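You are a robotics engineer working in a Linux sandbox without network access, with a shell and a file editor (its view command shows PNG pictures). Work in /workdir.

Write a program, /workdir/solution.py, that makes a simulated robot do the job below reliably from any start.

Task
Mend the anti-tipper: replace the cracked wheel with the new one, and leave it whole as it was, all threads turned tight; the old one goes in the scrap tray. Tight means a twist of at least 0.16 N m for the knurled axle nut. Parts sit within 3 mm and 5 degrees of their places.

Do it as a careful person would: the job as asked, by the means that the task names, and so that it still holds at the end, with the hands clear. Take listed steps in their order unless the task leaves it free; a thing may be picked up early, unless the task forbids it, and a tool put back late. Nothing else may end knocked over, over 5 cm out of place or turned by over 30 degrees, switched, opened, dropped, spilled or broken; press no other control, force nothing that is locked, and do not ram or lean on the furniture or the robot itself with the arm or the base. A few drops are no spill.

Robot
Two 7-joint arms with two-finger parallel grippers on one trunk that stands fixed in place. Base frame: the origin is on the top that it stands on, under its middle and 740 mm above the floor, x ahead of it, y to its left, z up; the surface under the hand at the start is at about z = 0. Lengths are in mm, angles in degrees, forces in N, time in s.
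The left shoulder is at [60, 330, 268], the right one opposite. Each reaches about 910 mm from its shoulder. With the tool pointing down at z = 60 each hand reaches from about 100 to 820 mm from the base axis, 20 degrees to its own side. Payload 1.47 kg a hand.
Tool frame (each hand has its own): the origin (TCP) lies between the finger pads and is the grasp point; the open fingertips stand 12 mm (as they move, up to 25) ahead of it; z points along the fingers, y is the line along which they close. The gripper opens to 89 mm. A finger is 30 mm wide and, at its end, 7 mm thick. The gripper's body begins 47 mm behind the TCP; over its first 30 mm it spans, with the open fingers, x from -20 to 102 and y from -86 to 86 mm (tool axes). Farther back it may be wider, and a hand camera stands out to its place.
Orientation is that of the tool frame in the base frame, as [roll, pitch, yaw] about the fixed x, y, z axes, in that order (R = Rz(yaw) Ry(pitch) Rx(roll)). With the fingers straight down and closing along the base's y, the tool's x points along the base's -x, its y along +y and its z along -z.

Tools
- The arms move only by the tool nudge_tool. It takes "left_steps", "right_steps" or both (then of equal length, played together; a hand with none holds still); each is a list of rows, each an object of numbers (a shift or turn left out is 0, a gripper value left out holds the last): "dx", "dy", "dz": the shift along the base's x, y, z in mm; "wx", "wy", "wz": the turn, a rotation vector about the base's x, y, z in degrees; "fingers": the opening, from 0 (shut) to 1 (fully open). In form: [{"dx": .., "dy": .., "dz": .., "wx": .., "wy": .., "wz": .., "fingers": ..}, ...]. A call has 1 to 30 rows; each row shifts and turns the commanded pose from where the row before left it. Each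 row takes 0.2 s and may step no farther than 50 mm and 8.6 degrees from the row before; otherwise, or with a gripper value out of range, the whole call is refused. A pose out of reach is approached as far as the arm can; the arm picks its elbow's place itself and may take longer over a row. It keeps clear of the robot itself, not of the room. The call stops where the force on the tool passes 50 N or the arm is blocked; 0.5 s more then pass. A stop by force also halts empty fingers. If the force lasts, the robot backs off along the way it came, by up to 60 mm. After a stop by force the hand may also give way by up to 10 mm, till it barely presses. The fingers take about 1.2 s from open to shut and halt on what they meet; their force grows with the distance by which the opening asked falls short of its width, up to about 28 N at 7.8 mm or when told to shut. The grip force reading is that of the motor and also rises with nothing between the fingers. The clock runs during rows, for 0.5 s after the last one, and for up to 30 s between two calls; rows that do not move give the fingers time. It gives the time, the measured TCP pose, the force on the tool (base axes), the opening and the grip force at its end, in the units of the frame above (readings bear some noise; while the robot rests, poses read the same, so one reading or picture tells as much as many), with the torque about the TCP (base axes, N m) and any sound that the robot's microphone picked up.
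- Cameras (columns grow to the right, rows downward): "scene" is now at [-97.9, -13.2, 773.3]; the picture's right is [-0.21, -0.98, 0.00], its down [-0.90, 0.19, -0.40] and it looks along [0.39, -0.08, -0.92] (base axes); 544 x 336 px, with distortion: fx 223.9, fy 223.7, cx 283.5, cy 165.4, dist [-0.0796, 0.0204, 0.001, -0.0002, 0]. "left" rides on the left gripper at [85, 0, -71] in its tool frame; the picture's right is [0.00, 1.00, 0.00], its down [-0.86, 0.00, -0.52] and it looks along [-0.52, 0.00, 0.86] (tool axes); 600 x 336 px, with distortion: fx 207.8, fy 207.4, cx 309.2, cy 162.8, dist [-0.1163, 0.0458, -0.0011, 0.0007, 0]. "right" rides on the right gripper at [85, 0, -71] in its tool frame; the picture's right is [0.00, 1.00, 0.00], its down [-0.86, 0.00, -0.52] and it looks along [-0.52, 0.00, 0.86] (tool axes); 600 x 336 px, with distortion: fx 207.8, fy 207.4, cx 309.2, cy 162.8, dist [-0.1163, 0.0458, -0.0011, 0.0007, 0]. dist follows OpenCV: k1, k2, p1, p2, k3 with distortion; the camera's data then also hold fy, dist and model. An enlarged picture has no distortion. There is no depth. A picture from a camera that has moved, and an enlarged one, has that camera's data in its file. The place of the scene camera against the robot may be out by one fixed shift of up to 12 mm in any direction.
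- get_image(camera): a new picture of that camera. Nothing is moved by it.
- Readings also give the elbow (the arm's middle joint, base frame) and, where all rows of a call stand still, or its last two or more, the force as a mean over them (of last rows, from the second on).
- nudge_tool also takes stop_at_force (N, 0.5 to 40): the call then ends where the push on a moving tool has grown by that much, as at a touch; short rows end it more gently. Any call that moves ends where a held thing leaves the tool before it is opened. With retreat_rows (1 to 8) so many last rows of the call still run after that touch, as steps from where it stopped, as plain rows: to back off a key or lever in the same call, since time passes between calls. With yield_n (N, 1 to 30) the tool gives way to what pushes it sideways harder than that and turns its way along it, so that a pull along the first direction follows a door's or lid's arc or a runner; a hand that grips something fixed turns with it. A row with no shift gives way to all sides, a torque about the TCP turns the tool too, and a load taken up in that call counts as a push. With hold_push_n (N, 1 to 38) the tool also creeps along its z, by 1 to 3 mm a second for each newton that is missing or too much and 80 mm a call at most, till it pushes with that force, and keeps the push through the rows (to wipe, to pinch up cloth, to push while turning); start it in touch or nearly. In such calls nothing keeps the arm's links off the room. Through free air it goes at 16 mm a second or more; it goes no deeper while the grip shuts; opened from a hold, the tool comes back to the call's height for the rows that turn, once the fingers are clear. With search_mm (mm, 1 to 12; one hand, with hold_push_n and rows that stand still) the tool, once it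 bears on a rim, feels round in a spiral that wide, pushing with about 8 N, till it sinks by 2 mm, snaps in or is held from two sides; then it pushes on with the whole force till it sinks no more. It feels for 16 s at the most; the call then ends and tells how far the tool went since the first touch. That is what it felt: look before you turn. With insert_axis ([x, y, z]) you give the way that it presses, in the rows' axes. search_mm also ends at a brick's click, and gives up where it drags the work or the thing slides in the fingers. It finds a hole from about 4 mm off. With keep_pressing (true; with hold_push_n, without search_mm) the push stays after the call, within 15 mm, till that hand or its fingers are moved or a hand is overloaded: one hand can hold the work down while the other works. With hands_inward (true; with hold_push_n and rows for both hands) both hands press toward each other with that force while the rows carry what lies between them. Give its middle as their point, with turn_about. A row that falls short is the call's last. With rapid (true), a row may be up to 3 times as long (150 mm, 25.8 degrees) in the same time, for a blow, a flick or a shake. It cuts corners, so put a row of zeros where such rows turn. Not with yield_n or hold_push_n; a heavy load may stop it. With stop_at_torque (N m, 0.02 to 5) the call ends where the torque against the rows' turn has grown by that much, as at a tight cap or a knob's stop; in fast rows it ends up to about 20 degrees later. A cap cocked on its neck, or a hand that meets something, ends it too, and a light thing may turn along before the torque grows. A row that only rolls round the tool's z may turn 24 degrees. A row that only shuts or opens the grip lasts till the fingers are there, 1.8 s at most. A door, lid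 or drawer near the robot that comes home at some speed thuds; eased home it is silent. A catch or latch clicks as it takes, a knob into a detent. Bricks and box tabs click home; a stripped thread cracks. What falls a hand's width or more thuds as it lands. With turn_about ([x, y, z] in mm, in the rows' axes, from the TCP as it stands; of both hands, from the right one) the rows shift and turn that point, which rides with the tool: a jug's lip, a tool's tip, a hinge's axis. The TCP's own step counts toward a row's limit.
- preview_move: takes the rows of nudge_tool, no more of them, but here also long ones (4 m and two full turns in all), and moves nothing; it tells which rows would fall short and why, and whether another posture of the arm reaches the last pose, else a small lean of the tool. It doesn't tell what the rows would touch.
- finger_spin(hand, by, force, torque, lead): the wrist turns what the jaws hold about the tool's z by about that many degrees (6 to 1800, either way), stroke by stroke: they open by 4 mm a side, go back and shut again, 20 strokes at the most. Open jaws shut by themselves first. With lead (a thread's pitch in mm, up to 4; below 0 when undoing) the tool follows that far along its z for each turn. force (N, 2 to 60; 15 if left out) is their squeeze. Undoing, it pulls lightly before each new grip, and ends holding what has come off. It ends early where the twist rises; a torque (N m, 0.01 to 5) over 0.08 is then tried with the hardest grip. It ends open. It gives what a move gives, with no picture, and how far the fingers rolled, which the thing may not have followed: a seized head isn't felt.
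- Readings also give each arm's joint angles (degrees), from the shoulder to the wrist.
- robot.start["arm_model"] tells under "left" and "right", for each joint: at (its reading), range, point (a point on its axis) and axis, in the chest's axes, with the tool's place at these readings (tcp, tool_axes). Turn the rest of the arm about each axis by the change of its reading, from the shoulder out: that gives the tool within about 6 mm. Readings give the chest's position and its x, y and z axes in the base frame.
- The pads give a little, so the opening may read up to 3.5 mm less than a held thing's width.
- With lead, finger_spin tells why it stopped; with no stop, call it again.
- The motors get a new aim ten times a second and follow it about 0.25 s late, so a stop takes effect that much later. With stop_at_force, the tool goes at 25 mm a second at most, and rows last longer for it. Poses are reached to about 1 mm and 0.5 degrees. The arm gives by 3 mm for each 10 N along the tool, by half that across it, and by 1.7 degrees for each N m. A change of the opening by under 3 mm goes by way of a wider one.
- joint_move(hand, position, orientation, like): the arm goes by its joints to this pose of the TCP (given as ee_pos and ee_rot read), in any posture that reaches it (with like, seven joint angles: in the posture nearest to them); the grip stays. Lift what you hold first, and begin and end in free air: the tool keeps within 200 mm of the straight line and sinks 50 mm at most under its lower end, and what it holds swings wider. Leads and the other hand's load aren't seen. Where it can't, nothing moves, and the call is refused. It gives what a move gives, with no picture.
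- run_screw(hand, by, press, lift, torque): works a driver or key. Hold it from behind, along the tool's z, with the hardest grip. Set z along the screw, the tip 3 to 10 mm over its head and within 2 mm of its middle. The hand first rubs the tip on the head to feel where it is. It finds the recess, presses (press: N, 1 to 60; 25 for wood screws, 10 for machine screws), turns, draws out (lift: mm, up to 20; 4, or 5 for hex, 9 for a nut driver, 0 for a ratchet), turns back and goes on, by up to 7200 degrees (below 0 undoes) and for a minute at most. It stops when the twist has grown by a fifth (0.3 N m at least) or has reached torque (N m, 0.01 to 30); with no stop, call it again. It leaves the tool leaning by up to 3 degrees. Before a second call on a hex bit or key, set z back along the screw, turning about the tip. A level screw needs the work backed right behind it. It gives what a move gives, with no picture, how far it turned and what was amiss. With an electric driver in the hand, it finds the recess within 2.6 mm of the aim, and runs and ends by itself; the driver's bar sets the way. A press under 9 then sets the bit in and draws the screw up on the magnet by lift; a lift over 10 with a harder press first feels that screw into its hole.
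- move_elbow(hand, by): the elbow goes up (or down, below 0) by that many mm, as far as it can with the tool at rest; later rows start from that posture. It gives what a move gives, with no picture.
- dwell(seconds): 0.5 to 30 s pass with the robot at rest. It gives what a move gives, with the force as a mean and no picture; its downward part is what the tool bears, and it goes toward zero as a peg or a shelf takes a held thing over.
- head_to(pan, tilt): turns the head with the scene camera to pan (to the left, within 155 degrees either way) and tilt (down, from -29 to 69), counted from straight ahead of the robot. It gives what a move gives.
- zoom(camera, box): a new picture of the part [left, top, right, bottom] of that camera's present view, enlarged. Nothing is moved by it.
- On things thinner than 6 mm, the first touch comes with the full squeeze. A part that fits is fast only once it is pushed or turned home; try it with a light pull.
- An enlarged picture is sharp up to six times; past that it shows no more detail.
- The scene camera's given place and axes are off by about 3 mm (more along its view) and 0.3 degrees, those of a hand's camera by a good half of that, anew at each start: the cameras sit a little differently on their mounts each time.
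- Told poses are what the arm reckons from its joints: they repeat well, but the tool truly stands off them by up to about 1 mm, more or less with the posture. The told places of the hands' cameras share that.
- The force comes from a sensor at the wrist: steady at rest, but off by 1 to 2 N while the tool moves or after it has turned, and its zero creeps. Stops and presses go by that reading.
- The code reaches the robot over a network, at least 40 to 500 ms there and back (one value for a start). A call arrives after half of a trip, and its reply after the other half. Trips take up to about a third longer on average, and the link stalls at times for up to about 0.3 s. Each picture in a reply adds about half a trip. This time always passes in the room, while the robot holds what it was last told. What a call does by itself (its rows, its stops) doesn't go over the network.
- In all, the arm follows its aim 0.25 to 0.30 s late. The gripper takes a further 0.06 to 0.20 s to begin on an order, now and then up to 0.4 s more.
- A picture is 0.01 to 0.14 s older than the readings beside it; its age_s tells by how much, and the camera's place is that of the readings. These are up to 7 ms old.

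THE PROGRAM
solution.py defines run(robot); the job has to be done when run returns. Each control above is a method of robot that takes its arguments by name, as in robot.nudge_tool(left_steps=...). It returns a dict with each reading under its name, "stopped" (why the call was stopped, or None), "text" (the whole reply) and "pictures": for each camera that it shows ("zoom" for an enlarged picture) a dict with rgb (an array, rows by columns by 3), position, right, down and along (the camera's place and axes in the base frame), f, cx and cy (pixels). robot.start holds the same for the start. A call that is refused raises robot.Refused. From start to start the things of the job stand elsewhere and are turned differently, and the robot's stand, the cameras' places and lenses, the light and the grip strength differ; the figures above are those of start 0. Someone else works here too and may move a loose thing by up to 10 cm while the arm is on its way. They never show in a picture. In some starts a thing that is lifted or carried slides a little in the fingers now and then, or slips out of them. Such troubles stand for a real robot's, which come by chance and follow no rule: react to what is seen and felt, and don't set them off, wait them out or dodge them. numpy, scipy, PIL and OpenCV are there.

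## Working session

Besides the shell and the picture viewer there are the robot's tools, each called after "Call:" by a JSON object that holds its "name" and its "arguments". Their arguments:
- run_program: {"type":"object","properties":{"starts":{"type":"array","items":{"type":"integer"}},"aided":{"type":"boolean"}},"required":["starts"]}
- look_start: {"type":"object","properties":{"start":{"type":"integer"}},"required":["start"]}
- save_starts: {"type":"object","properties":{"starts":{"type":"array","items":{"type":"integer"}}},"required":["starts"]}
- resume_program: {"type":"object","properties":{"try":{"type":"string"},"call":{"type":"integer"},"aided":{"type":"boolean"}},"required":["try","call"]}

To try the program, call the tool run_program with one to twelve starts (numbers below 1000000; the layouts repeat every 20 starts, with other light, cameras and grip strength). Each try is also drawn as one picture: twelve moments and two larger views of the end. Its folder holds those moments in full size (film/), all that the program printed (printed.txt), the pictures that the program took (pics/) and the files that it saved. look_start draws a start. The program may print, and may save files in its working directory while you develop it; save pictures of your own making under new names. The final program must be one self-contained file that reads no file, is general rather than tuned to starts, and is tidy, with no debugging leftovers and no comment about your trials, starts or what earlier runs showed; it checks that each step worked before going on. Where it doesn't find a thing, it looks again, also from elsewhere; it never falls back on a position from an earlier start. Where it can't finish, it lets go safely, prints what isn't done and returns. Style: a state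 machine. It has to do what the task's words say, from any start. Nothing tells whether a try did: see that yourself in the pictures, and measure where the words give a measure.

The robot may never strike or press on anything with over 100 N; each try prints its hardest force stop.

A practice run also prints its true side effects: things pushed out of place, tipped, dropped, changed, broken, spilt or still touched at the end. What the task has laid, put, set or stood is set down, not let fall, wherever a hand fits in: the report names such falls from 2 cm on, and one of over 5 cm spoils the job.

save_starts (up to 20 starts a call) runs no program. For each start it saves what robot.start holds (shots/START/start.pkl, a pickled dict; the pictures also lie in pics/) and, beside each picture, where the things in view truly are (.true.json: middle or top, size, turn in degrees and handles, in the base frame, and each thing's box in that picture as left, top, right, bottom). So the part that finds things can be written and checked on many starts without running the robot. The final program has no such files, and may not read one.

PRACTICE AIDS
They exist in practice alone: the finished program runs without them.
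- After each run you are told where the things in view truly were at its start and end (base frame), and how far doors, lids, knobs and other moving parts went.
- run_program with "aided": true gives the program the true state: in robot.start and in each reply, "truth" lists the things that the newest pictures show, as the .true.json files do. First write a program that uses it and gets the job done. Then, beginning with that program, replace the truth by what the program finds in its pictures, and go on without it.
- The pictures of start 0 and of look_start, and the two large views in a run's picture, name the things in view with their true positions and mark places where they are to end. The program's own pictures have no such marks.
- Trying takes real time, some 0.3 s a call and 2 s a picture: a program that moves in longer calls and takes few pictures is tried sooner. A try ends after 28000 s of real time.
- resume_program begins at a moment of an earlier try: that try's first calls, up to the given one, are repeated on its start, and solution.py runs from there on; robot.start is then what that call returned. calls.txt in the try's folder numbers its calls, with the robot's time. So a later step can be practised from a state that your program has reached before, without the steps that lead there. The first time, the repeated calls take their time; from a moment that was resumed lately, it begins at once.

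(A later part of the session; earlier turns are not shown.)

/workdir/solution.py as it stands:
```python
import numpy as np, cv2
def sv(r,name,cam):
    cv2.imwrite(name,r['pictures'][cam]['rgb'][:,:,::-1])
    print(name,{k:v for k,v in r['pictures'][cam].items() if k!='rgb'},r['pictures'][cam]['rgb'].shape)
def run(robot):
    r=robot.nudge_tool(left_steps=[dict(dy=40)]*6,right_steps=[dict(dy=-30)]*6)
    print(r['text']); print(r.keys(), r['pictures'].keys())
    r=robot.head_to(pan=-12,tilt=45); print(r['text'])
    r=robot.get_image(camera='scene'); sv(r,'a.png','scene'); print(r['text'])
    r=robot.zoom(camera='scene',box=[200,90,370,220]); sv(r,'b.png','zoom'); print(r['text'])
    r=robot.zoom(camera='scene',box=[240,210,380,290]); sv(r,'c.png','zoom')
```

View /workdir/runs/003_start0/film.png

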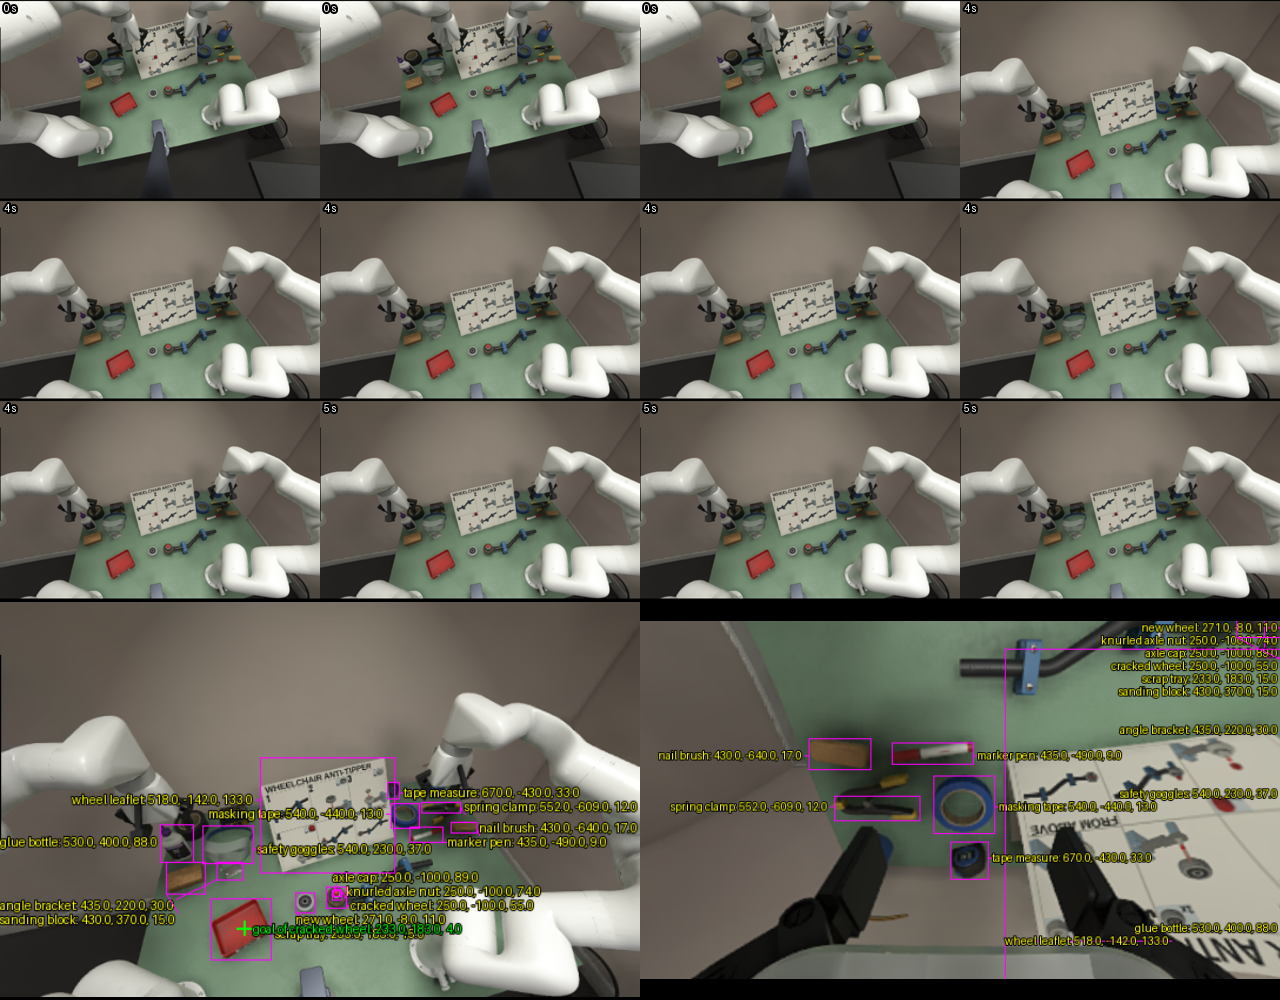

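```bash
cd /workdir; python3 -c "
import cv2,numpy as np
a=[cv2.resize(cv2.imread('runs/003_start0/'+n),None,fx=2,fy=2,interpolation=cv2.INTER_CUBIC) for n in ('b.png','c.png')]
cv2.imwrite('pics/v.png',np.vstack(a))"
```

```text
(no output)
```

View /workdir/pics/v.png

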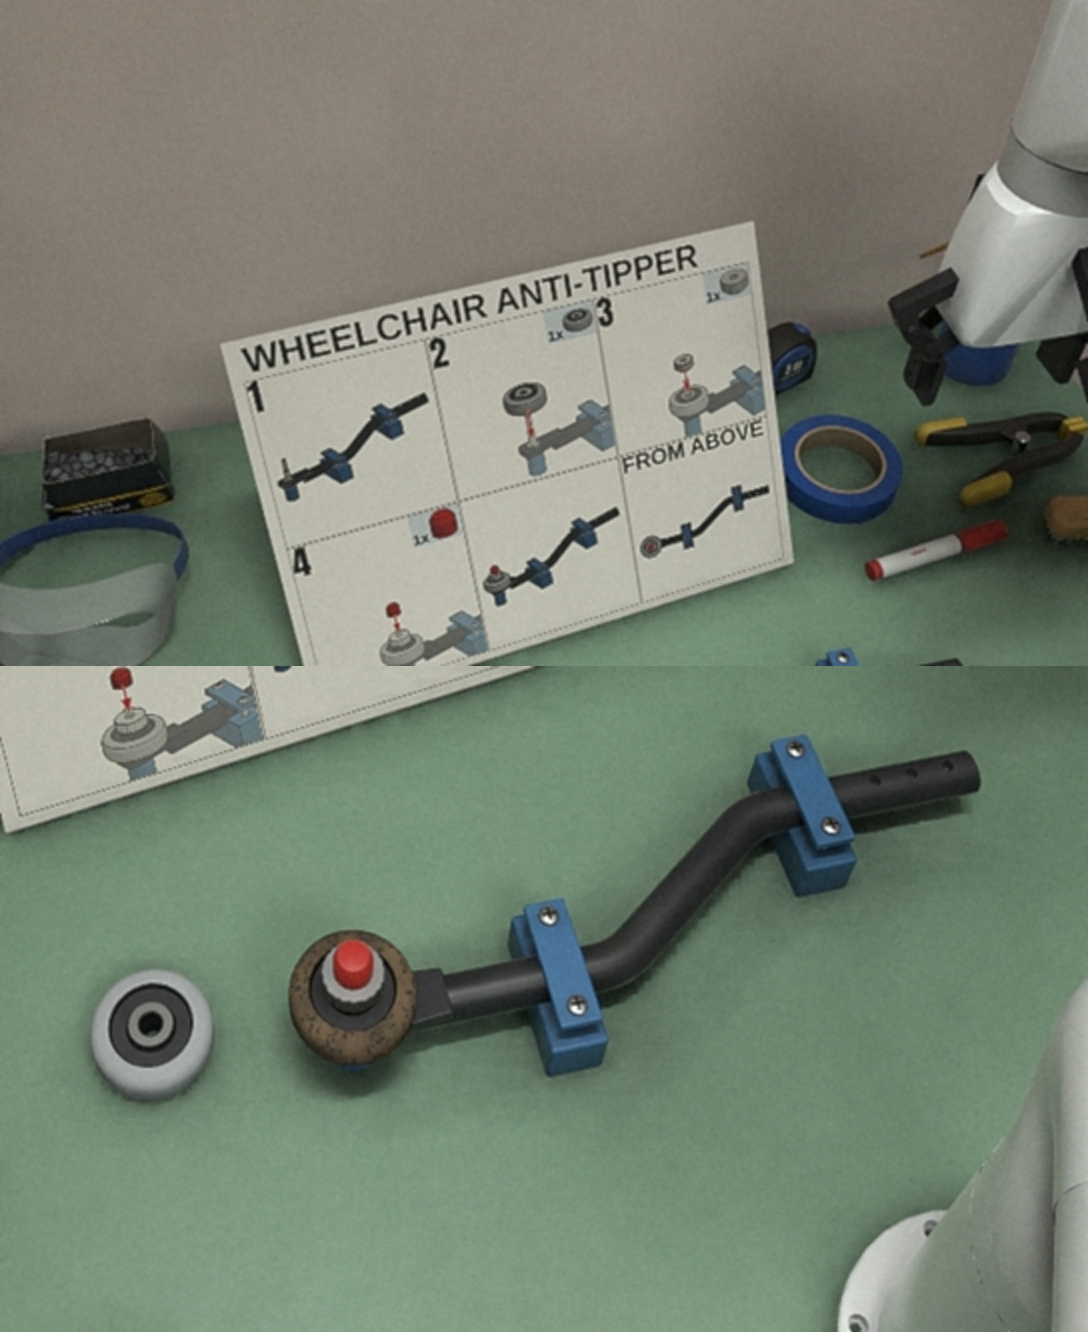

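```bash
mkdir -p /workdir/dev; cd /workdir; cat > dev/lib.py <<'E'
import numpy as np, cv2
from scipy.spatial.transform import Rotation as Rot
def sv(r,name,cam=None):
    cam=cam or list(r['pictures'])[0]
    cv2.imwrite(name,r['pictures'][cam]['rgb'][:,:,::-1])
def down(yaw): return Rot.from_euler('xyz',[180,0,180+yaw],degrees=True)
def proj(p,X):
    d=np.asarray(X,float)-p['position']; z=d@p['along']
    x,y=d@p['right']/z,d@p['down']/z
    if 'dist' in p:
        k1,k2,p1,p2,k3=p['dist']; r2=x*x+y*y; k=1+k1*r2+k2*r2*r2
        x,y=x*k+2*p1*x*y+p2*(r2+2*x*x),y*k+p1*(r2+2*y*y)+2*p2*x*y
    return np.stack([p['f']*x+p['cx'],p.get('fy',p['f'])*y+p['cy']],-1)
class B:
    def __init__(s,robot): s.r=robot; s.last=robot.start
    def pos(s,h): return np.array(s.last[h+'_ee_pos'],float)
    def rot(s,h): return Rot.from_euler('xyz',s.last[h+'_ee_rot'],degrees=True)
    def show(s,h,tag=''):
        r=s.last
        extra=[l for l in r['text'].split('\n') if not l.startswith(('left','right','chest','head','time'))]
        print(tag,'t',r['time'],'pos',r[h+'_ee_pos'],'rot',r[h+'_ee_rot'],'F',r[h+'_ft_force'],'T',r[h+'_wrist_torque'],'op',r[h+'_opening'],'gf',r[h+'_gripper_force'],'j',r[h+'_joint angles'],'stopped',r['stopped'],extra)
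    def call(s,name,**k):
        r=getattr(s.r,name)(**k)
        if 'time' in r and 'left_ee_pos' in r: s.last=r
        return r
    def nudge(s,h,rows,**k): return s.call('nudge_tool',**{h+'_steps':rows},**k)
    def go(s,h,p,R=None,f=None,step=40,**k):
        d=np.asarray(p,float)-s.pos(h)
        w=np.zeros(3) if R is None else (R*s.rot(h).inv()).as_rotvec(degrees=True)
        n=int(max(1,np.ceil(np.linalg.norm(d)/step),np.ceil(np.linalg.norm(w)/8)))
        row=dict(zip(('dx','dy','dz','wx','wy','wz'),map(float,np.r_[d,w]/n)))
        if f is not None: row['fingers']=f
        while n>0:
            r=s.nudge(h,[row]*min(n,30),**k); n-=30
        return r
    def grip(s,h,mm): return s.nudge(h,[dict(fingers=mm/89)])
    def zoom(s,cam,X,half,name):
        p=s.r.get_image(camera=cam)['pictures'][cam]
        u,v=proj(p,X); H,W=p['rgb'].shape[:2]
        hw=half*W/H
        r=s.r.zoom(camera=cam,box=[int(max(0,u-hw)),int(max(0,v-half)),int(min(W,u+hw)),int(min(H,v+half))])
        sv(r,name); return r
    def truth(s,names=('axle cap','knurled axle nut','cracked wheel','new wheel')):
        r=s.r.get_image(camera='scene')
        for t in r.get('truth',[]):
            if t['name'] in names: print('   TRUE',t['name'],t.get('centre'),t.get('yaw'),t.get('tilt'),t.get('foot_top_z'))
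E
cat > dev/e1.py <<'E'
def run(robot):
    b=B(robot)
    print(robot.start['truth'][:2])
    b.go('left',[300,330,330]); 
    b.go('right',[390,-400,330])
    r=robot.head_to(pan=-12,tilt=45)
    robot.zoom(camera='scene',box=[240,150,330,200])
    robot.zoom(camera='scene',box=[245,185,335,235])
    robot.zoom(camera='scene',box=[280,160,340,195])
    b.go('right',[250,-100,200],down(0)); b.show('right')
    b.zoom('right',[250,-100,70],40,'a.png')
    b.go('right',[250,-100,130],down(0)); b.show('right')
    b.zoom('right',[250,-100,70],50,'b.png')
    b.go('right',[271,-8,130],down(0)); b.show('right')
    b.go('right',[271,-8,60],down(0)); b.show('right')
    b.zoom('right',[271,-8,20],50,'c.png')
    b.go('right',[271,-8,130],down(0)); b.show('right')
    b.go('right',[350,-100,130],down(0)); b.show('right')
    b.zoom('right',[250,-100,80],50,'d.png')
E
cat dev/lib.py dev/e1.py > solution.py
cat > dev/mont.py <<'E'
import sys,cv2,numpy as np
# usage: mont.py out cols scale files...
out,cols,sc=sys.argv[1],int(sys.argv[2]),float(sys.argv[3])
ims=[cv2.imread(f) for f in sys.argv[4:]]
ims=[cv2.resize(i,None,fx=sc,fy=sc,interpolation=cv2.INTER_CUBIC if sc>1 else cv2.INTER_AREA) for i in ims]
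H=max(i.shape[0] for i in ims);W=max(i.shape[1] for i in ims)
rows=(len(ims)+cols-1)//cols
M=np.zeros((rows*H,cols*W,3),np.uint8)
for k,i in enumerate(ims):
    cv2.putText(i,'/'.join(sys.argv[4+k].split('/')[-1:]),(3,12),0,0.4,(0,255,255),1)
    M[k//cols*H:k//cols*H+i.shape[0],k%cols*W:k%cols*W+i.shape[1]]=i
cv2.imwrite(out,M)
E
```

```text
(no output)
```

Call:
{"name": "run_program", "arguments": {"starts": [0], "aided": true}}

```text
start 0: the program ran to its end; ended at 20 s after 20 calls; force stops 0; side effects: none; picture: runs/004_start0/film.png
truly, at the start (base frame, mm): new wheel middle [271.0, -8.0, 11.0], turned 129.0 degrees; knurled axle nut middle [250.0, -100.0, 74.0], turned -90.0 degrees; axle cap middle [250.0, -100.0, 89.0], turned -90.0 degrees; cracked wheel middle [250.0, -100.0, 55.0], turned -90.0 degrees; scrap tray top [233.0, 183.0, 4.0], turned -69.0 degrees; wheel leaflet middle [518.0, -142.0, 133.0], turned -82.0 degrees; angle bracket middle [435.0, 220.0, 30.0], turned -65.0 degrees; safety goggles middle [540.0, 230.0, 37.0], turned -96.0 degrees; masking tape middle [540.0, -440.0, 13.0], turned -90.0 degrees; scrap tray middle [233.0, 183.0, 15.0], turned -69.0 degrees; marker pen middle [435.0, -490.0, 9.0], turned -82.0 degrees; tape measure middle [670.0, -430.0, 33.0], turned -70.0 degrees; sanding block middle [430.0, 370.0, 15.0], turned -78.0 degrees; box of wood screws middle [665.0, 220.0, 26.0], turned -85.0 degrees
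truly, at the end (base frame, mm): new wheel middle [271.0, -8.0, 11.0], turned 129.0 degrees; knurled axle nut middle [250.0, -100.0, 74.0], turned -90.0 degrees; axle cap middle [250.0, -100.0, 89.0], turned -90.0 degrees; cracked wheel middle [250.0, -100.0, 55.0], turned -90.0 degrees; scrap tray top [233.0, 183.0, 4.0], turned -69.0 degrees; wheel leaflet middle [518.0, -142.0, 133.0], turned -82.0 degrees; scrap tray middle [233.0, 183.0, 15.0], turned -69.0 degrees; sanding block middle [430.0, 370.0, 15.0], turned -78.0 degrees; angle bracket middle [435.0, 220.0, 30.0], turned -65.0 degrees; glue bottle middle [530.0, 400.0, 88.0], turned -80.0 degrees; safety goggles middle [540.0, 230.0, 37.0], turned -96.0 degrees; masking tape middle [540.0, -440.0, 13.0], turned -90.0 degrees; marker pen middle [435.0, -490.0, 9.0], turned -82.0 degrees
[{'name': 'new wheel', 'centre': [271.0, -8.0, 11.0], 'size': [57.0, 57.0, 22.0], 'yaw': 129.0, 'tilt': 0, 'foot_top_z': [0.0, 22.0]}, {'name': 'knurled axle nut', 'centre': [250.0, -100.0, 74.0], 'size': [27.0, 27.0, 14.0], 'yaw': -90.0, 'tilt': 0, 'foot_top_z': [67.0, 81.0]}]
 t 10.3 pos [248.7, -99.7, 200.0] rot [-179.9, 0.0, 180.0] F [-0.2, -0.1, 0.1] T [0.02, -0.05, -0.01] op 88.9 gf 0.2 j [77.2, -36.2, -24.0, 151.0, -15.6, 63.7, -115.5] stopped None []
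 t 12.3 pos [250.7, -100.1, 130.4] rot [-179.8, -0.1, 180.0] F [-0.1, -0.3, 0.0] T [0.03, -0.02, 0.01] op 88.9 gf 0.0 j [78.4, -28.8, -29.1, 158.1, -18.1, 49.2, -115.5] stopped None []
 t 14.7 pos [271.3, -7.2, 129.2] rot [179.8, 0.0, 179.9] F [-0.2, -0.1, 0.0] T [0.01, -0.02, 0.0] op 88.9 gf 0.0 j [86.6, -8.7, -29.7, 142.9, -6.0, 44.7, -118.5] stopped None []
 t 15.9 pos [271.0, -8.9, 61.0] rot [179.9, -0.1, 179.9] F [0.0, -0.1, -0.1] T [0.01, 0.01, 0.0] op 88.9 gf 0.1 j [86.5, 2.4, -29.6, 146.4, 2.4, 31.5, -125.0] stopped None []
 t 17.9 pos [271.1, -7.9, 129.6] rot [179.8, 0.2, -179.7] F [-0.1, 0.2, -0.1] T [-0.04, 0.0, 0.02] op 88.9 gf 0.1 j [85.0, -8.8, -28.2, 143.1, -6.0, 44.6, -119.0] stopped None []
 t 19.5 pos [349.7, -99.8, 130.5] rot [-179.8, -0.2, -179.9] F [-0.1, -0.4, 0.1] T [0.05, -0.03, 0.01] op 88.9 gf 0.1 j [79.2, -13.6, -40.6, 145.3, -12.3, 46.1, -132.0] stopped None []
```

```bash
cd /workdir; ls runs/004_start0/pics; python3 dev/mont.py pics/v.png 2 1.5 runs/004_start0/pics/*zoom.png runs/004_start0/pics/012_right.png
```

```text
000_left.json
000_left.png
000_right.json
000_right.png
000_scene.json
000_scene.png
005_zoom.json
005_zoom.png
006_zoom.json
006_zoom.png
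007_zoom.json
007_zoom.png
009_right.json
009_right.png
010_zoom.json
010_zoom.png
013_right.json
013_right.png
014_zoom.json
014_zoom.png
017_right.json
017_right.png
018_zoom.json
018_zoom.png
022_right.json
022_right.png
023_zoom.json
023_zoom.png[ WARN:0@0.074] global loadsave.cpp:275 findDecoder imread_('runs/004_start0/pics/012_right.png'): can't open/read file: check file path/integrity
Traceback (most recent call last):
  File "/workdir/dev/mont.py", line 5, in <module>
    ims=[cv2.resize(i,None,fx=sc,fy=sc,interpolation=cv2.INTER_CUBIC if sc>1 else cv2.INTER_AREA) for i in ims]
         ~~~~~~~~~~^^^^^^^^^^^^^^^^^^^^^^^^^^^^^^^^^^^^^^^^^^^^^^^^^^^^^^^^^^^^^^^^^^^^^^^^^^^^^^
cv2.error: OpenCV(4.12.0) /io/opencv/modules/imgproc/src/resize.cpp:4208: error: (-215:Assertion failed) !ssize.empty() in function 'resize'
```

```bash
cd /workdir; python3 dev/mont.py pics/v.png 2 1.4 runs/004_start0/pics/*zoom.png runs/004_start0/pics/013_right.png
```

```text
(no output)
```

View /workdir/pics/v.png

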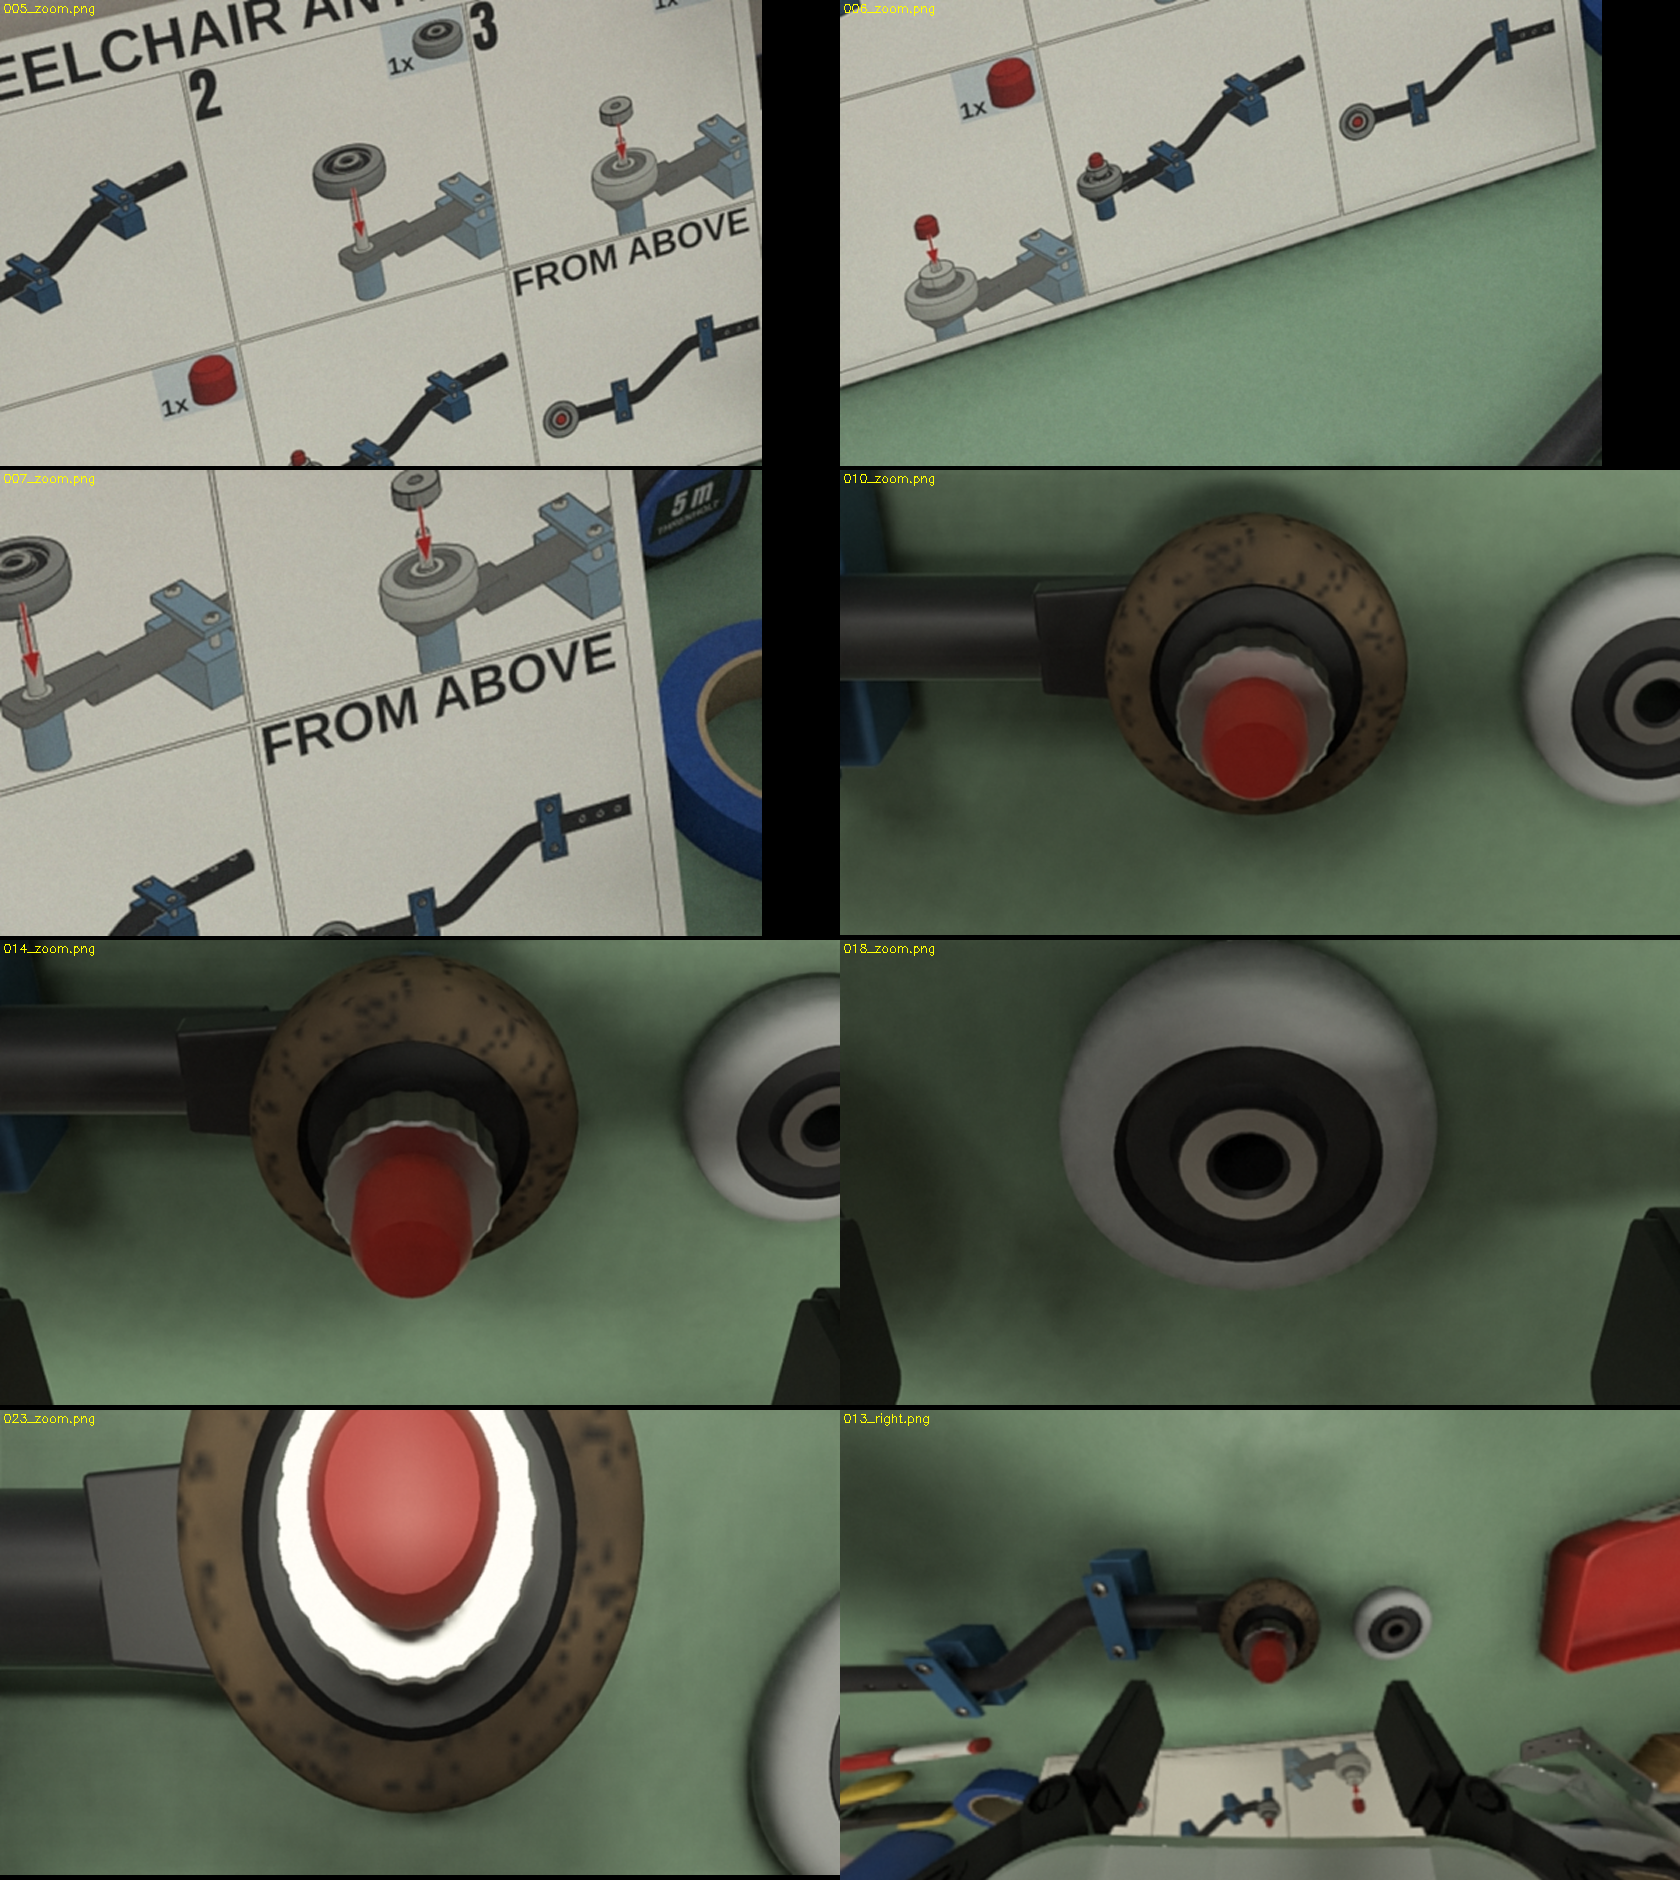

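```bash
cd /workdir; cat > dev/e2.py <<'E'
def run(robot):
    b=B(robot); h='right'
    b.go('left',[300,330,330]); 
    b.go(h,[300,-150,250]);b.go(h,[150,-150,200]); b.show(h)
    b.go(h,[150,-150,40],down(0)); b.show(h)
    for op in (89,70,57,45,35,27,18,0):
        b.grip(h,op)
        b.go(h,[150,-150,30],down(0))
        b.nudge(h,[dict(dz=-1)]*30,stop_at_force=3); b.show(h,'touch %d'%op)
        b.call('dwell',seconds=0.5); b.show(h,'   dwell')
        b.go(h,[150,-150,40],down(0))
    b.grip(h,40)
    b.go(h,[150,-150,150],down(0))
    b.go(h,[250,-100,150],down(0))
    b.go(h,[250,-100,125],down(0));b.show(h)
    b.zoom(h,[250,-100,90],50,'a.png')
E
cat dev/lib.py dev/e2.py > solution.py
```

```text
(no output)
```

Call:
{"name": "run_program", "arguments": {"starts": [0], "aided": true}}

```text
start 0: the program ran to its end; ended at 74 s after 50 calls; force stops 0; side effects: none; picture: runs/005_start0/film.png
truly, at the start (base frame, mm): new wheel middle [271.0, -8.0, 11.0], turned 129.0 degrees; knurled axle nut middle [250.0, -100.0, 74.0], turned -90.0 degrees; axle cap middle [250.0, -100.0, 89.0], turned -90.0 degrees; cracked wheel middle [250.0, -100.0, 55.0], turned -90.0 degrees; scrap tray top [233.0, 183.0, 4.0], turned -69.0 degrees; wheel leaflet middle [518.0, -142.0, 133.0], turned -82.0 degrees; angle bracket middle [435.0, 220.0, 30.0], turned -65.0 degrees; safety goggles middle [540.0, 230.0, 37.0], turned -96.0 degrees; masking tape middle [540.0, -440.0, 13.0], turned -90.0 degrees; scrap tray middle [233.0, 183.0, 15.0], turned -69.0 degrees; marker pen middle [435.0, -490.0, 9.0], turned -82.0 degrees; tape measure middle [670.0, -430.0, 33.0], turned -70.0 degrees; sanding block middle [430.0, 370.0, 15.0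], turned -78.0 degrees; box of wood screws middle [665.0, 220.0, 26.0], turned -85.0 degrees
truly, at the end (base frame, mm): new wheel middle [271.0, -8.0, 11.0], turned 129.0 degrees; knurled axle nut middle [250.0, -100.0, 74.0], turned -90.0 degrees; axle cap middle [250.0, -100.0, 89.0], turned -90.0 degrees; cracked wheel middle [250.0, -100.0, 55.0], turned -90.0 degrees; scrap tray top [233.0, 183.0, 4.0], turned -69.0 degrees; wheel leaflet middle [518.0, -142.0, 133.0], turned -82.0 degrees; scrap tray middle [233.0, 183.0, 15.0], turned -69.0 degrees; sanding block middle [430.0, 370.0, 15.0], turned -78.0 degrees; angle bracket middle [435.0, 220.0, 30.0], turned -65.0 degrees; glue bottle middle [530.0, 400.0, 88.0], turned -80.0 degrees; safety goggles middle [540.0, 230.0, 37.0], turned -96.0 degrees; marker pen middle [435.0, -490.0, 9.0], turned -82.0 degrees
r along as the tool got"]
   dwell t 46.0 pos [150.8, -150.1, 24.8] rot [-180.0, 0.0, 180.0] F [-0.3, -0.4, -0.4] T [0.06, -0.05, -0.01] op 34.8 gf 0.0 j [83.6, -28.5, -35.4, 181.0, -36.5, 27.7, -95.1] stopped None []
touch 27 t 51.5 pos [150.0, -149.6, 25.1] rot [-180.0, 0.0, 180.0] F [-0.4, -0.2, 1.2] T [0.02, 0.01, -0.01] op 26.8 gf 0.1 j [83.6, -28.6, -35.0, 181.0, -36.1, 27.8, -95.1] stopped stopped in row 7 (right hand): the force on the tool changed by as much as was asked; the commanded pose now lies on the row's line, as far along as the tool got ["stopped in row 7 (right hand): the force on the tool changed by as much as was asked; the commanded pose now lies on the row's line, as far along as the tool got"]
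   dwell t 52.8 pos [150.0, -149.7, 25.2] rot [-180.0, 0.0, 180.0] F [-0.1, -0.3, -0.2] T [0.05, -0.02, -0.01] op 26.8 gf 0.1 j [83.6, -28.6, -35.0, 181.0, -36.1, 27.8, -95.1] stopped None []
touch 18 t 58.3 pos [150.9, -150.0, 25.3] rot [-180.0, 0.0, 180.0] F [-0.2, 0.9, 0.9] T [-0.04, -0.03, 0.0] op 17.9 gf 0.1 j [83.3, -28.8, -35.0, 181.1, -36.1, 27.9, -95.4] stopped stopped in row 8 (right hand): the force on the tool changed by as much as was asked; the commanded pose now lies on the row's line, as far along as the tool got ["stopped in row 8 (right hand): the force on the tool changed by as much as was asked; the commanded pose now lies on the row's line, as far along as the tool got"]
   dwell t 59.5 pos [150.8, -150.0, 25.3] rot [-180.0, 0.0, 180.0] F [-0.2, 0.1, 0.1] T [-0.02, -0.04, 0.01] op 17.9 gf 0.0 j [83.3, -28.8, -34.9, 181.1, -36.1, 27.9, -95.4] stopped None []
touch 0 t 65.3 pos [150.3, -150.4, 24.3] rot [-180.0, 0.0, 180.0] F [0.1, 0.0, 0.3] T [0.04, -0.03, -0.01] op 0.0 gf 22.4 j [83.1, -28.5, -34.8, 181.2, -36.1, 27.5, -95.4] stopped stopped in row 8 (right hand): the force on the tool changed by as much as was asked; the commanded pose now lies on the row's line, as far along as the tool got ["stopped in row 8 (right hand): the force on the tool changed by as much as was asked; the commanded pose now lies on the row's line, as far along as the tool got"]
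   dwell t 66.5 pos [150.2, -150.4, 24.3] rot [-180.0, 0.0, 180.0] F [0.2, -0.1, 0.3] T [0.03, 0.0, -0.01] op 0.0 gf 22.2 j [83.1, -28.5, -34.8, 181.2, -36.1, 27.5, -95.4] stopped None []
 t 73.4 pos [249.5, -100.4, 125.2] rot [-179.8, -0.2, -179.9] F [0.1, -0.2, 0.1] T [0.03, 0.01, -0.02] op 40.0 gf 0.1 j [90.9, -32.6, -42.1, 158.1, -27.6, 51.0, -108.2] stopped None []
```

```bash
cd /workdir; cut -c1-250 runs/005_start0/printed.txt; tail -3 runs/005_start0/calls.txt
```

```text
 t 6.7 pos [151.0, -151.2, 199.9] rot [-180.0, 0.1, 180.0] F [0.1, 0.1, -0.1] T [-0.03, 0.03, 0.0] op 88.9 gf 0.0 j [78.5, -61.0, -12.8, 164.5, -11.6, 76.2, -104.9] stopped None []
 t 8.4 pos [149.4, -149.8, 40.1] rot [-179.9, -0.1, 180.0] F [0.1, 0.1, 0.1] T [-0.01, 0.02, 0.0] op 88.9 gf 0.1 j [81.4, -35.0, -30.7, 181.1, -31.5, 34.1, -97.6] stopped None []
touch 89 t 15.1 pos [150.7, -149.3, 12.5] rot [-180.0, 0.0, 180.0] F [0.2, -0.1, 0.1] T [0.0, 0.03, 0.0] op 88.9 gf 0.1 j [83.5, -21.9, -35.0, 180.8, -36.2, 21.2, -95.1] stopped stopped in row 20 (right hand): the force on the tool changed by as much
   dwell t 16.4 pos [150.6, -149.2, 12.6] rot [-180.0, 0.0, 180.0] F [0.1, 0.1, 0.3] T [-0.02, 0.01, 0.01] op 88.9 gf 0.0 j [83.5, -21.9, -34.9, 180.8, -36.2, 21.3, -95.1] stopped None []
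touch 70 t 23.5 pos [150.1, -148.7, 18.6] rot [-180.0, 0.0, 180.0] F [-0.2, -0.5, 0.6] T [0.02, -0.03, -0.01] op 69.9 gf 0.1 j [84.6, -25.4, -36.2, 180.8, -37.2, 24.8, -94.3] stopped stopped in row 14 (right hand): the force on the tool changed by as
   dwell t 24.7 pos [150.1, -148.7, 18.6] rot [-180.0, 0.0, 180.0] F [0.1, -0.1, 0.7] T [0.03, 0.0, 0.0] op 69.9 gf 0.1 j [84.6, -25.4, -36.2, 180.8, -37.2, 24.7, -94.3] stopped None []
touch 57 t 30.9 pos [149.4, -149.8, 21.8] rot [-180.0, 0.0, 180.0] F [0.0, -0.1, 0.2] T [0.04, 0.0, 0.0] op 56.7 gf 0.0 j [84.1, -27.3, -35.7, 181.1, -37.0, 26.4, -94.4] stopped stopped in row 11 (right hand): the force on the tool changed by as much
   dwell t 32.1 pos [149.4, -149.9, 21.8] rot [-180.0, 0.0, 180.0] F [0.1, -0.4, 0.4] T [0.06, -0.01, 0.0] op 56.7 gf 0.1 j [84.0, -27.3, -35.7, 181.1, -37.0, 26.4, -94.4] stopped None []
touch 45 t 37.9 pos [150.1, -148.7, 23.8] rot [-180.0, 0.0, 180.0] F [0.0, 0.1, 0.1] T [0.0, 0.0, -0.01] op 44.7 gf 0.0 j [84.1, -27.7, -35.5, 180.9, -36.5, 27.0, -94.8] stopped stopped in row 9 (right hand): the force on the tool changed by as much 
   dwell t 39.2 pos [150.1, -148.9, 23.8] rot [-180.0, 0.0, 180.0] F [0.0, -0.3, 0.0] T [0.05, -0.03, 0.0] op 44.7 gf 0.0 j [84.1, -27.8, -35.5, 180.9, -36.5, 27.1, -94.8] stopped None []
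touch 35 t 44.7 pos [150.7, -150.1, 24.8] rot [-180.0, 0.0, 180.0] F [0.0, -0.3, -0.1] T [0.05, 0.0, -0.01] op 34.8 gf 0.0 j [83.6, -28.5, -35.4, 181.0, -36.5, 27.7, -95.1] stopped stopped in row 8 (right hand): the force on the tool changed by as mu
   dwell t 46.0 pos [150.8, -150.1, 24.8] rot [-180.0, 0.0, 180.0] F [-0.3, -0.4, -0.4] T [0.06, -0.05, -0.01] op 34.8 gf 0.0 j [83.6, -28.5, -35.4, 181.0, -36.5, 27.7, -95.1] stopped None []
touch 27 t 51.5 pos [150.0, -149.6, 25.1] rot [-180.0, 0.0, 180.0] F [-0.4, -0.2, 1.2] T [0.02, 0.01, -0.01] op 26.8 gf 0.1 j [83.6, -28.6, -35.0, 181.0, -36.1, 27.8, -95.1] stopped stopped in row 7 (right hand): the force on the tool changed by as m
   dwell t 52.8 pos [150.0, -149.7, 25.2] rot [-180.0, 0.0, 180.0] F [-0.1, -0.3, -0.2] T [0.05, -0.02, -0.01] op 26.8 gf 0.1 j [83.6, -28.6, -35.0, 181.0, -36.1, 27.8, -95.1] stopped None []
touch 18 t 58.3 pos [150.9, -150.0, 25.3] rot [-180.0, 0.0, 180.0] F [-0.2, 0.9, 0.9] T [-0.04, -0.03, 0.0] op 17.9 gf 0.1 j [83.3, -28.8, -35.0, 181.1, -36.1, 27.9, -95.4] stopped stopped in row 8 (right hand): the force on the tool changed by as mu
   dwell t 59.5 pos [150.8, -150.0, 25.3] rot [-180.0, 0.0, 180.0] F [-0.2, 0.1, 0.1] T [-0.02, -0.04, 0.01] op 17.9 gf 0.0 j [83.3, -28.8, -34.9, 181.1, -36.1, 27.9, -95.4] stopped None []
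touch 0 t 65.3 pos [150.3, -150.4, 24.3] rot [-180.0, 0.0, 180.0] F [0.1, 0.0, 0.3] T [0.04, -0.03, -0.01] op 0.0 gf 22.4 j [83.1, -28.5, -34.8, 181.2, -36.1, 27.5, -95.4] stopped stopped in row 8 (right hand): the force on the tool changed by as muc
   dwell t 66.5 pos [150.2, -150.4, 24.3] rot [-180.0, 0.0, 180.0] F [0.2, -0.1, 0.3] T [0.03, 0.0, -0.01] op 0.0 gf 22.2 j [83.1, -28.5, -34.8, 181.2, -36.1, 27.5, -95.4] stopped None []
 t 73.4 pos [249.5, -100.4, 125.2] rot [-179.8, -0.2, -179.9] F [0.1, -0.2, 0.1] T [0.03, 0.01, -0.02] op 40.0 gf 0.1 j [90.9, -32.6, -42.1, 158.1, -27.6, 51.0, -108.2] stopped None []
48 73.4 s nudge_tool
49 73.7 s get_image
50 74.0 s zoom
```

```bash
cd /workdir; cat >> dev/lib.py <<'E'
    def fine(s,h,p,R=None,n=3,tol=0.25):
        for i in range(n):
            if np.linalg.norm(np.asarray(p)-s.pos(h))<tol: break
            s.go(h,p,R)
E
cat > dev/e3.py <<'E'
def run(robot):
    b=B(robot); h='right'; D=down(0)
    b.go('left',[300,330,330]); 
    b.go(h,[300,-150,250]);b.go(h,[250,-100,150],D,f=40/89); b.show(h)
    for i in range(4):
        b.go(h,[250,-100,130],D); b.show(h)
    b.zoom(h,[250,-100,90],50,'a.png')
    b.go(h,[250,-100,109.5],D); b.show(h)
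    b.fine(h,[250,-100,109.5],D); b.show(h)
    b.zoom(h,[250,-100,90],50,'b.png')
    b.grip(h,0); b.show(h,'grip')
    b.zoom(h,[250,-100,90],50,'c.png')
    for i in range(8):
        b.nudge(h,[dict(dz=1)]*2); b.show(h,'pull')
    b.nudge(h,[dict(dz=10)]*2); b.show(h,'pull')
    b.zoom(h,[250,-100,100],50,'d.png')
    b.truth()
    b.go(h,[200,-150,150],D)
    b.go(h,[180,-170,40],D); b.show(h)
    b.nudge(h,[dict(dz=-1)]*30,stop_at_force=3); b.show(h,'touch')
    b.grip(h,40); b.show(h)
    b.zoom(h,[180,-170,10],50,'e.png')
    b.go(h,[180,-170,150],D)
    b.truth()
    b.go(h,[250,-100,150],D)
    b.go(h,[250,-100,130],D)
    b.zoom(h,[250,-100,90],40,'f.png')
    b.go(h,[250,-100,94],D); b.fine(h,[250,-100,94],D); b.show(h)
    b.zoom(h,[250,-100,90],50,'g.png')
    b.call('finger_spin',hand=h,by=-360,force=30,lead=-1.25); b.show(h,'spin'); print(b.last['text'])
    b.truth()
    b.zoom(h,[250,-100,90],50,'h.png')
E
cat dev/lib.py dev/e3.py > solution.py
```

```text
(no output)
```

Call:
{"name": "run_program", "arguments": {"starts": [0], "aided": true}}

```text
start 0: the program ran to its end; ended at 90 s after 49 calls; force stops 0; side effects: none; picture: runs/006_start0/film.png
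truly, at the start (base frame, mm): new wheel middle [271.0, -8.0, 11.0], turned 129.0 degrees; knurled axle nut middle [250.0, -100.0, 74.0], turned -90.0 degrees; axle cap middle [250.0, -100.0, 89.0], turned -90.0 degrees; cracked wheel middle [250.0, -100.0, 55.0], turned -90.0 degrees; scrap tray top [233.0, 183.0, 4.0], turned -69.0 degrees; wheel leaflet middle [518.0, -142.0, 133.0], turned -82.0 degrees; angle bracket middle [435.0, 220.0, 30.0], turned -65.0 degrees; safety goggles middle [540.0, 230.0, 37.0], turned -96.0 degrees; masking tape middle [540.0, -440.0, 13.0], turned -90.0 degrees; scrap tray middle [233.0, 183.0, 15.0], turned -69.0 degrees; marker pen middle [435.0, -490.0, 9.0], turned -82.0 degrees; tape measure middle [670.0, -430.0, 33.0], turned -70.0 degrees; sanding block middle [430.0, 370.0, 15.0], turned -78.0 degrees; box of wood screws middle [665.0, 220.0, 26.0], turned -85.0 degrees
truly, at the end (base frame, mm): new wheel middle [271.0, -8.0, 11.0], turned 129.0 degrees; knurled axle nut middle [250.0, -100.0, 75.0], turned -90.0 degrees; axle cap middle [180.0, -170.0, 8.0], turned -90.0 degrees; cracked wheel middle [250.0, -100.0, 55.0], turned -90.0 degrees; scrap tray top [233.0, 183.0, 4.0], turned -69.0 degrees; wheel leaflet middle [518.0, -142.0, 133.0], turned -82.0 degrees; scrap tray middle [233.0, 183.0, 15.0], turned -69.0 degrees; sanding block middle [430.0, 370.0, 15.0], turned -78.0 degrees; angle bracket middle [435.0, 220.0, 30.0], turned -65.0 degrees; glue bottle middle [530.0, 400.0, 88.0], turned -80.0 degrees; safety goggles middle [540.0, 230.0, 37.0], turned -96.0 degrees; marker pen middle [435.0, -490.0, 9.0], turned -82.0 degrees
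 28.1 j [74.1, -36.7, -36.3, 181.0, -36.8, 35.9, -105.1] stopped None []
touch t 33.0 pos [179.8, -170.1, 28.2] rot [179.9, -0.2, -180.0] F [0.0, 0.0, 0.3] T [0.01, -0.01, 0.0] op 17.9 gf 28.1 j [74.4, -31.1, -37.3, 181.1, -38.0, 30.2, -104.6] stopped stopped in row 14 (right hand): the force on the tool changed by as much as was asked; the commanded pose now lies on the row's line, as far along as the tool got ["stopped in row 14 (right hand): the force on the tool changed by as much as was asked; the commanded pose now lies on the row's line, as far along as the tool got"]
 t 34.6 pos [179.9, -170.1, 28.1] rot [179.9, -0.2, -180.0] F [-0.2, 0.2, 0.1] T [-0.01, -0.03, 0.0] op 39.5 gf 0.1 j [74.4, -31.1, -37.3, 181.1, -38.0, 30.2, -104.6] stopped None []
   TRUE new wheel [271.0, -8.0, 11.0] 129.0 0 [0.0, 22.0]
   TRUE knurled axle nut [250.0, -100.0, 74.0] -90.0 0 [67.0, 81.0]
   TRUE axle cap [180.0, -170.0, 8.0] -90.0 0 [0.0, 16.0]
   TRUE cracked wheel [250.0, -100.0, 55.0] -90.0 0 [44.0, 66.0]
 t 44.7 pos [249.7, -100.7, 94.0] rot [179.9, 0.4, 179.6] F [-0.1, -0.2, -0.1] T [0.03, -0.02, -0.01] op 39.5 gf 0.1 j [87.9, -25.7, -41.0, 161.0, -25.8, 41.6, -110.0] stopped None []
spin t 88.4 pos [250.2, -100.6, 94.5] rot [179.4, 0.7, 179.0] F [-0.1, -0.5, -0.3] T [0.08, -0.02, 0.0] op 41.1 gf 0.1 j [77.3, -23.3, -29.6, 161.9, -18.3, 39.2, -115.1] stopped None ['fingers rolled: -360.0', 'strokes: 4']
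time: 88.4
left_ee_pos: [299.6, 329.4, 329.6]
left_ee_rot: [-179.9, -0.1, -179.7]
left_ft_force: [0.0, -0.2, 0.0]
left_mean force: [0.04, -0.1, 0.03]
left_wrist_torque: [0.02, 0.0, 0.01]
left_opening: 88.9
left_gripper_force: 0.2
left_joint angles: [28.1, -50.4, -16.8, 137.9, -12.8, 91.3, -162.8]
left_elbow: [-104.1, 435.0, 493.9]
right_ee_pos: [250.2, -100.6, 94.5]
right_ee_rot: [179.4, 0.7, 179.0]
right_ft_force: [-0.1, -0.5, -0.3]
right_mean force: [-0.11, -0.16, -0.39]
right_wrist_torque: [0.08, -0.02, 0.0]
right_opening: 41.1
right_gripper_force: 0.1
right_joint angles: [77.3, -23.3, -29.6, 161.9, -18.3, 39.2, -115.1]
right_elbow: [69.1, -408.1, 555.0]
chest position: [0.1, -0.1, 268.0]
chest axes: [[1.0, 0.0, 0.0], [0.0, 1.0, 0.0], [0.0, 0.0, 1.0]]
head pan, tilt: [-11.9, 66.6]
fingers rolled: -360.0
strokes: 4
   TRUE new wheel [271.0, -8.0, 11.0] 129.0 0 [0.0, 22.0]
   TRUE knurled axle nut [250.0, -100.0, 75.0] -90.0 0 [68.0, 82.0]
   TRUE axle cap [180.0, -170.0, 8.0] -90.0 0 [0.0, 16.0]
   TRUE cracked wheel [250.0, -100.0, 55.0] -90.0 0 [44.0, 66.0]
```

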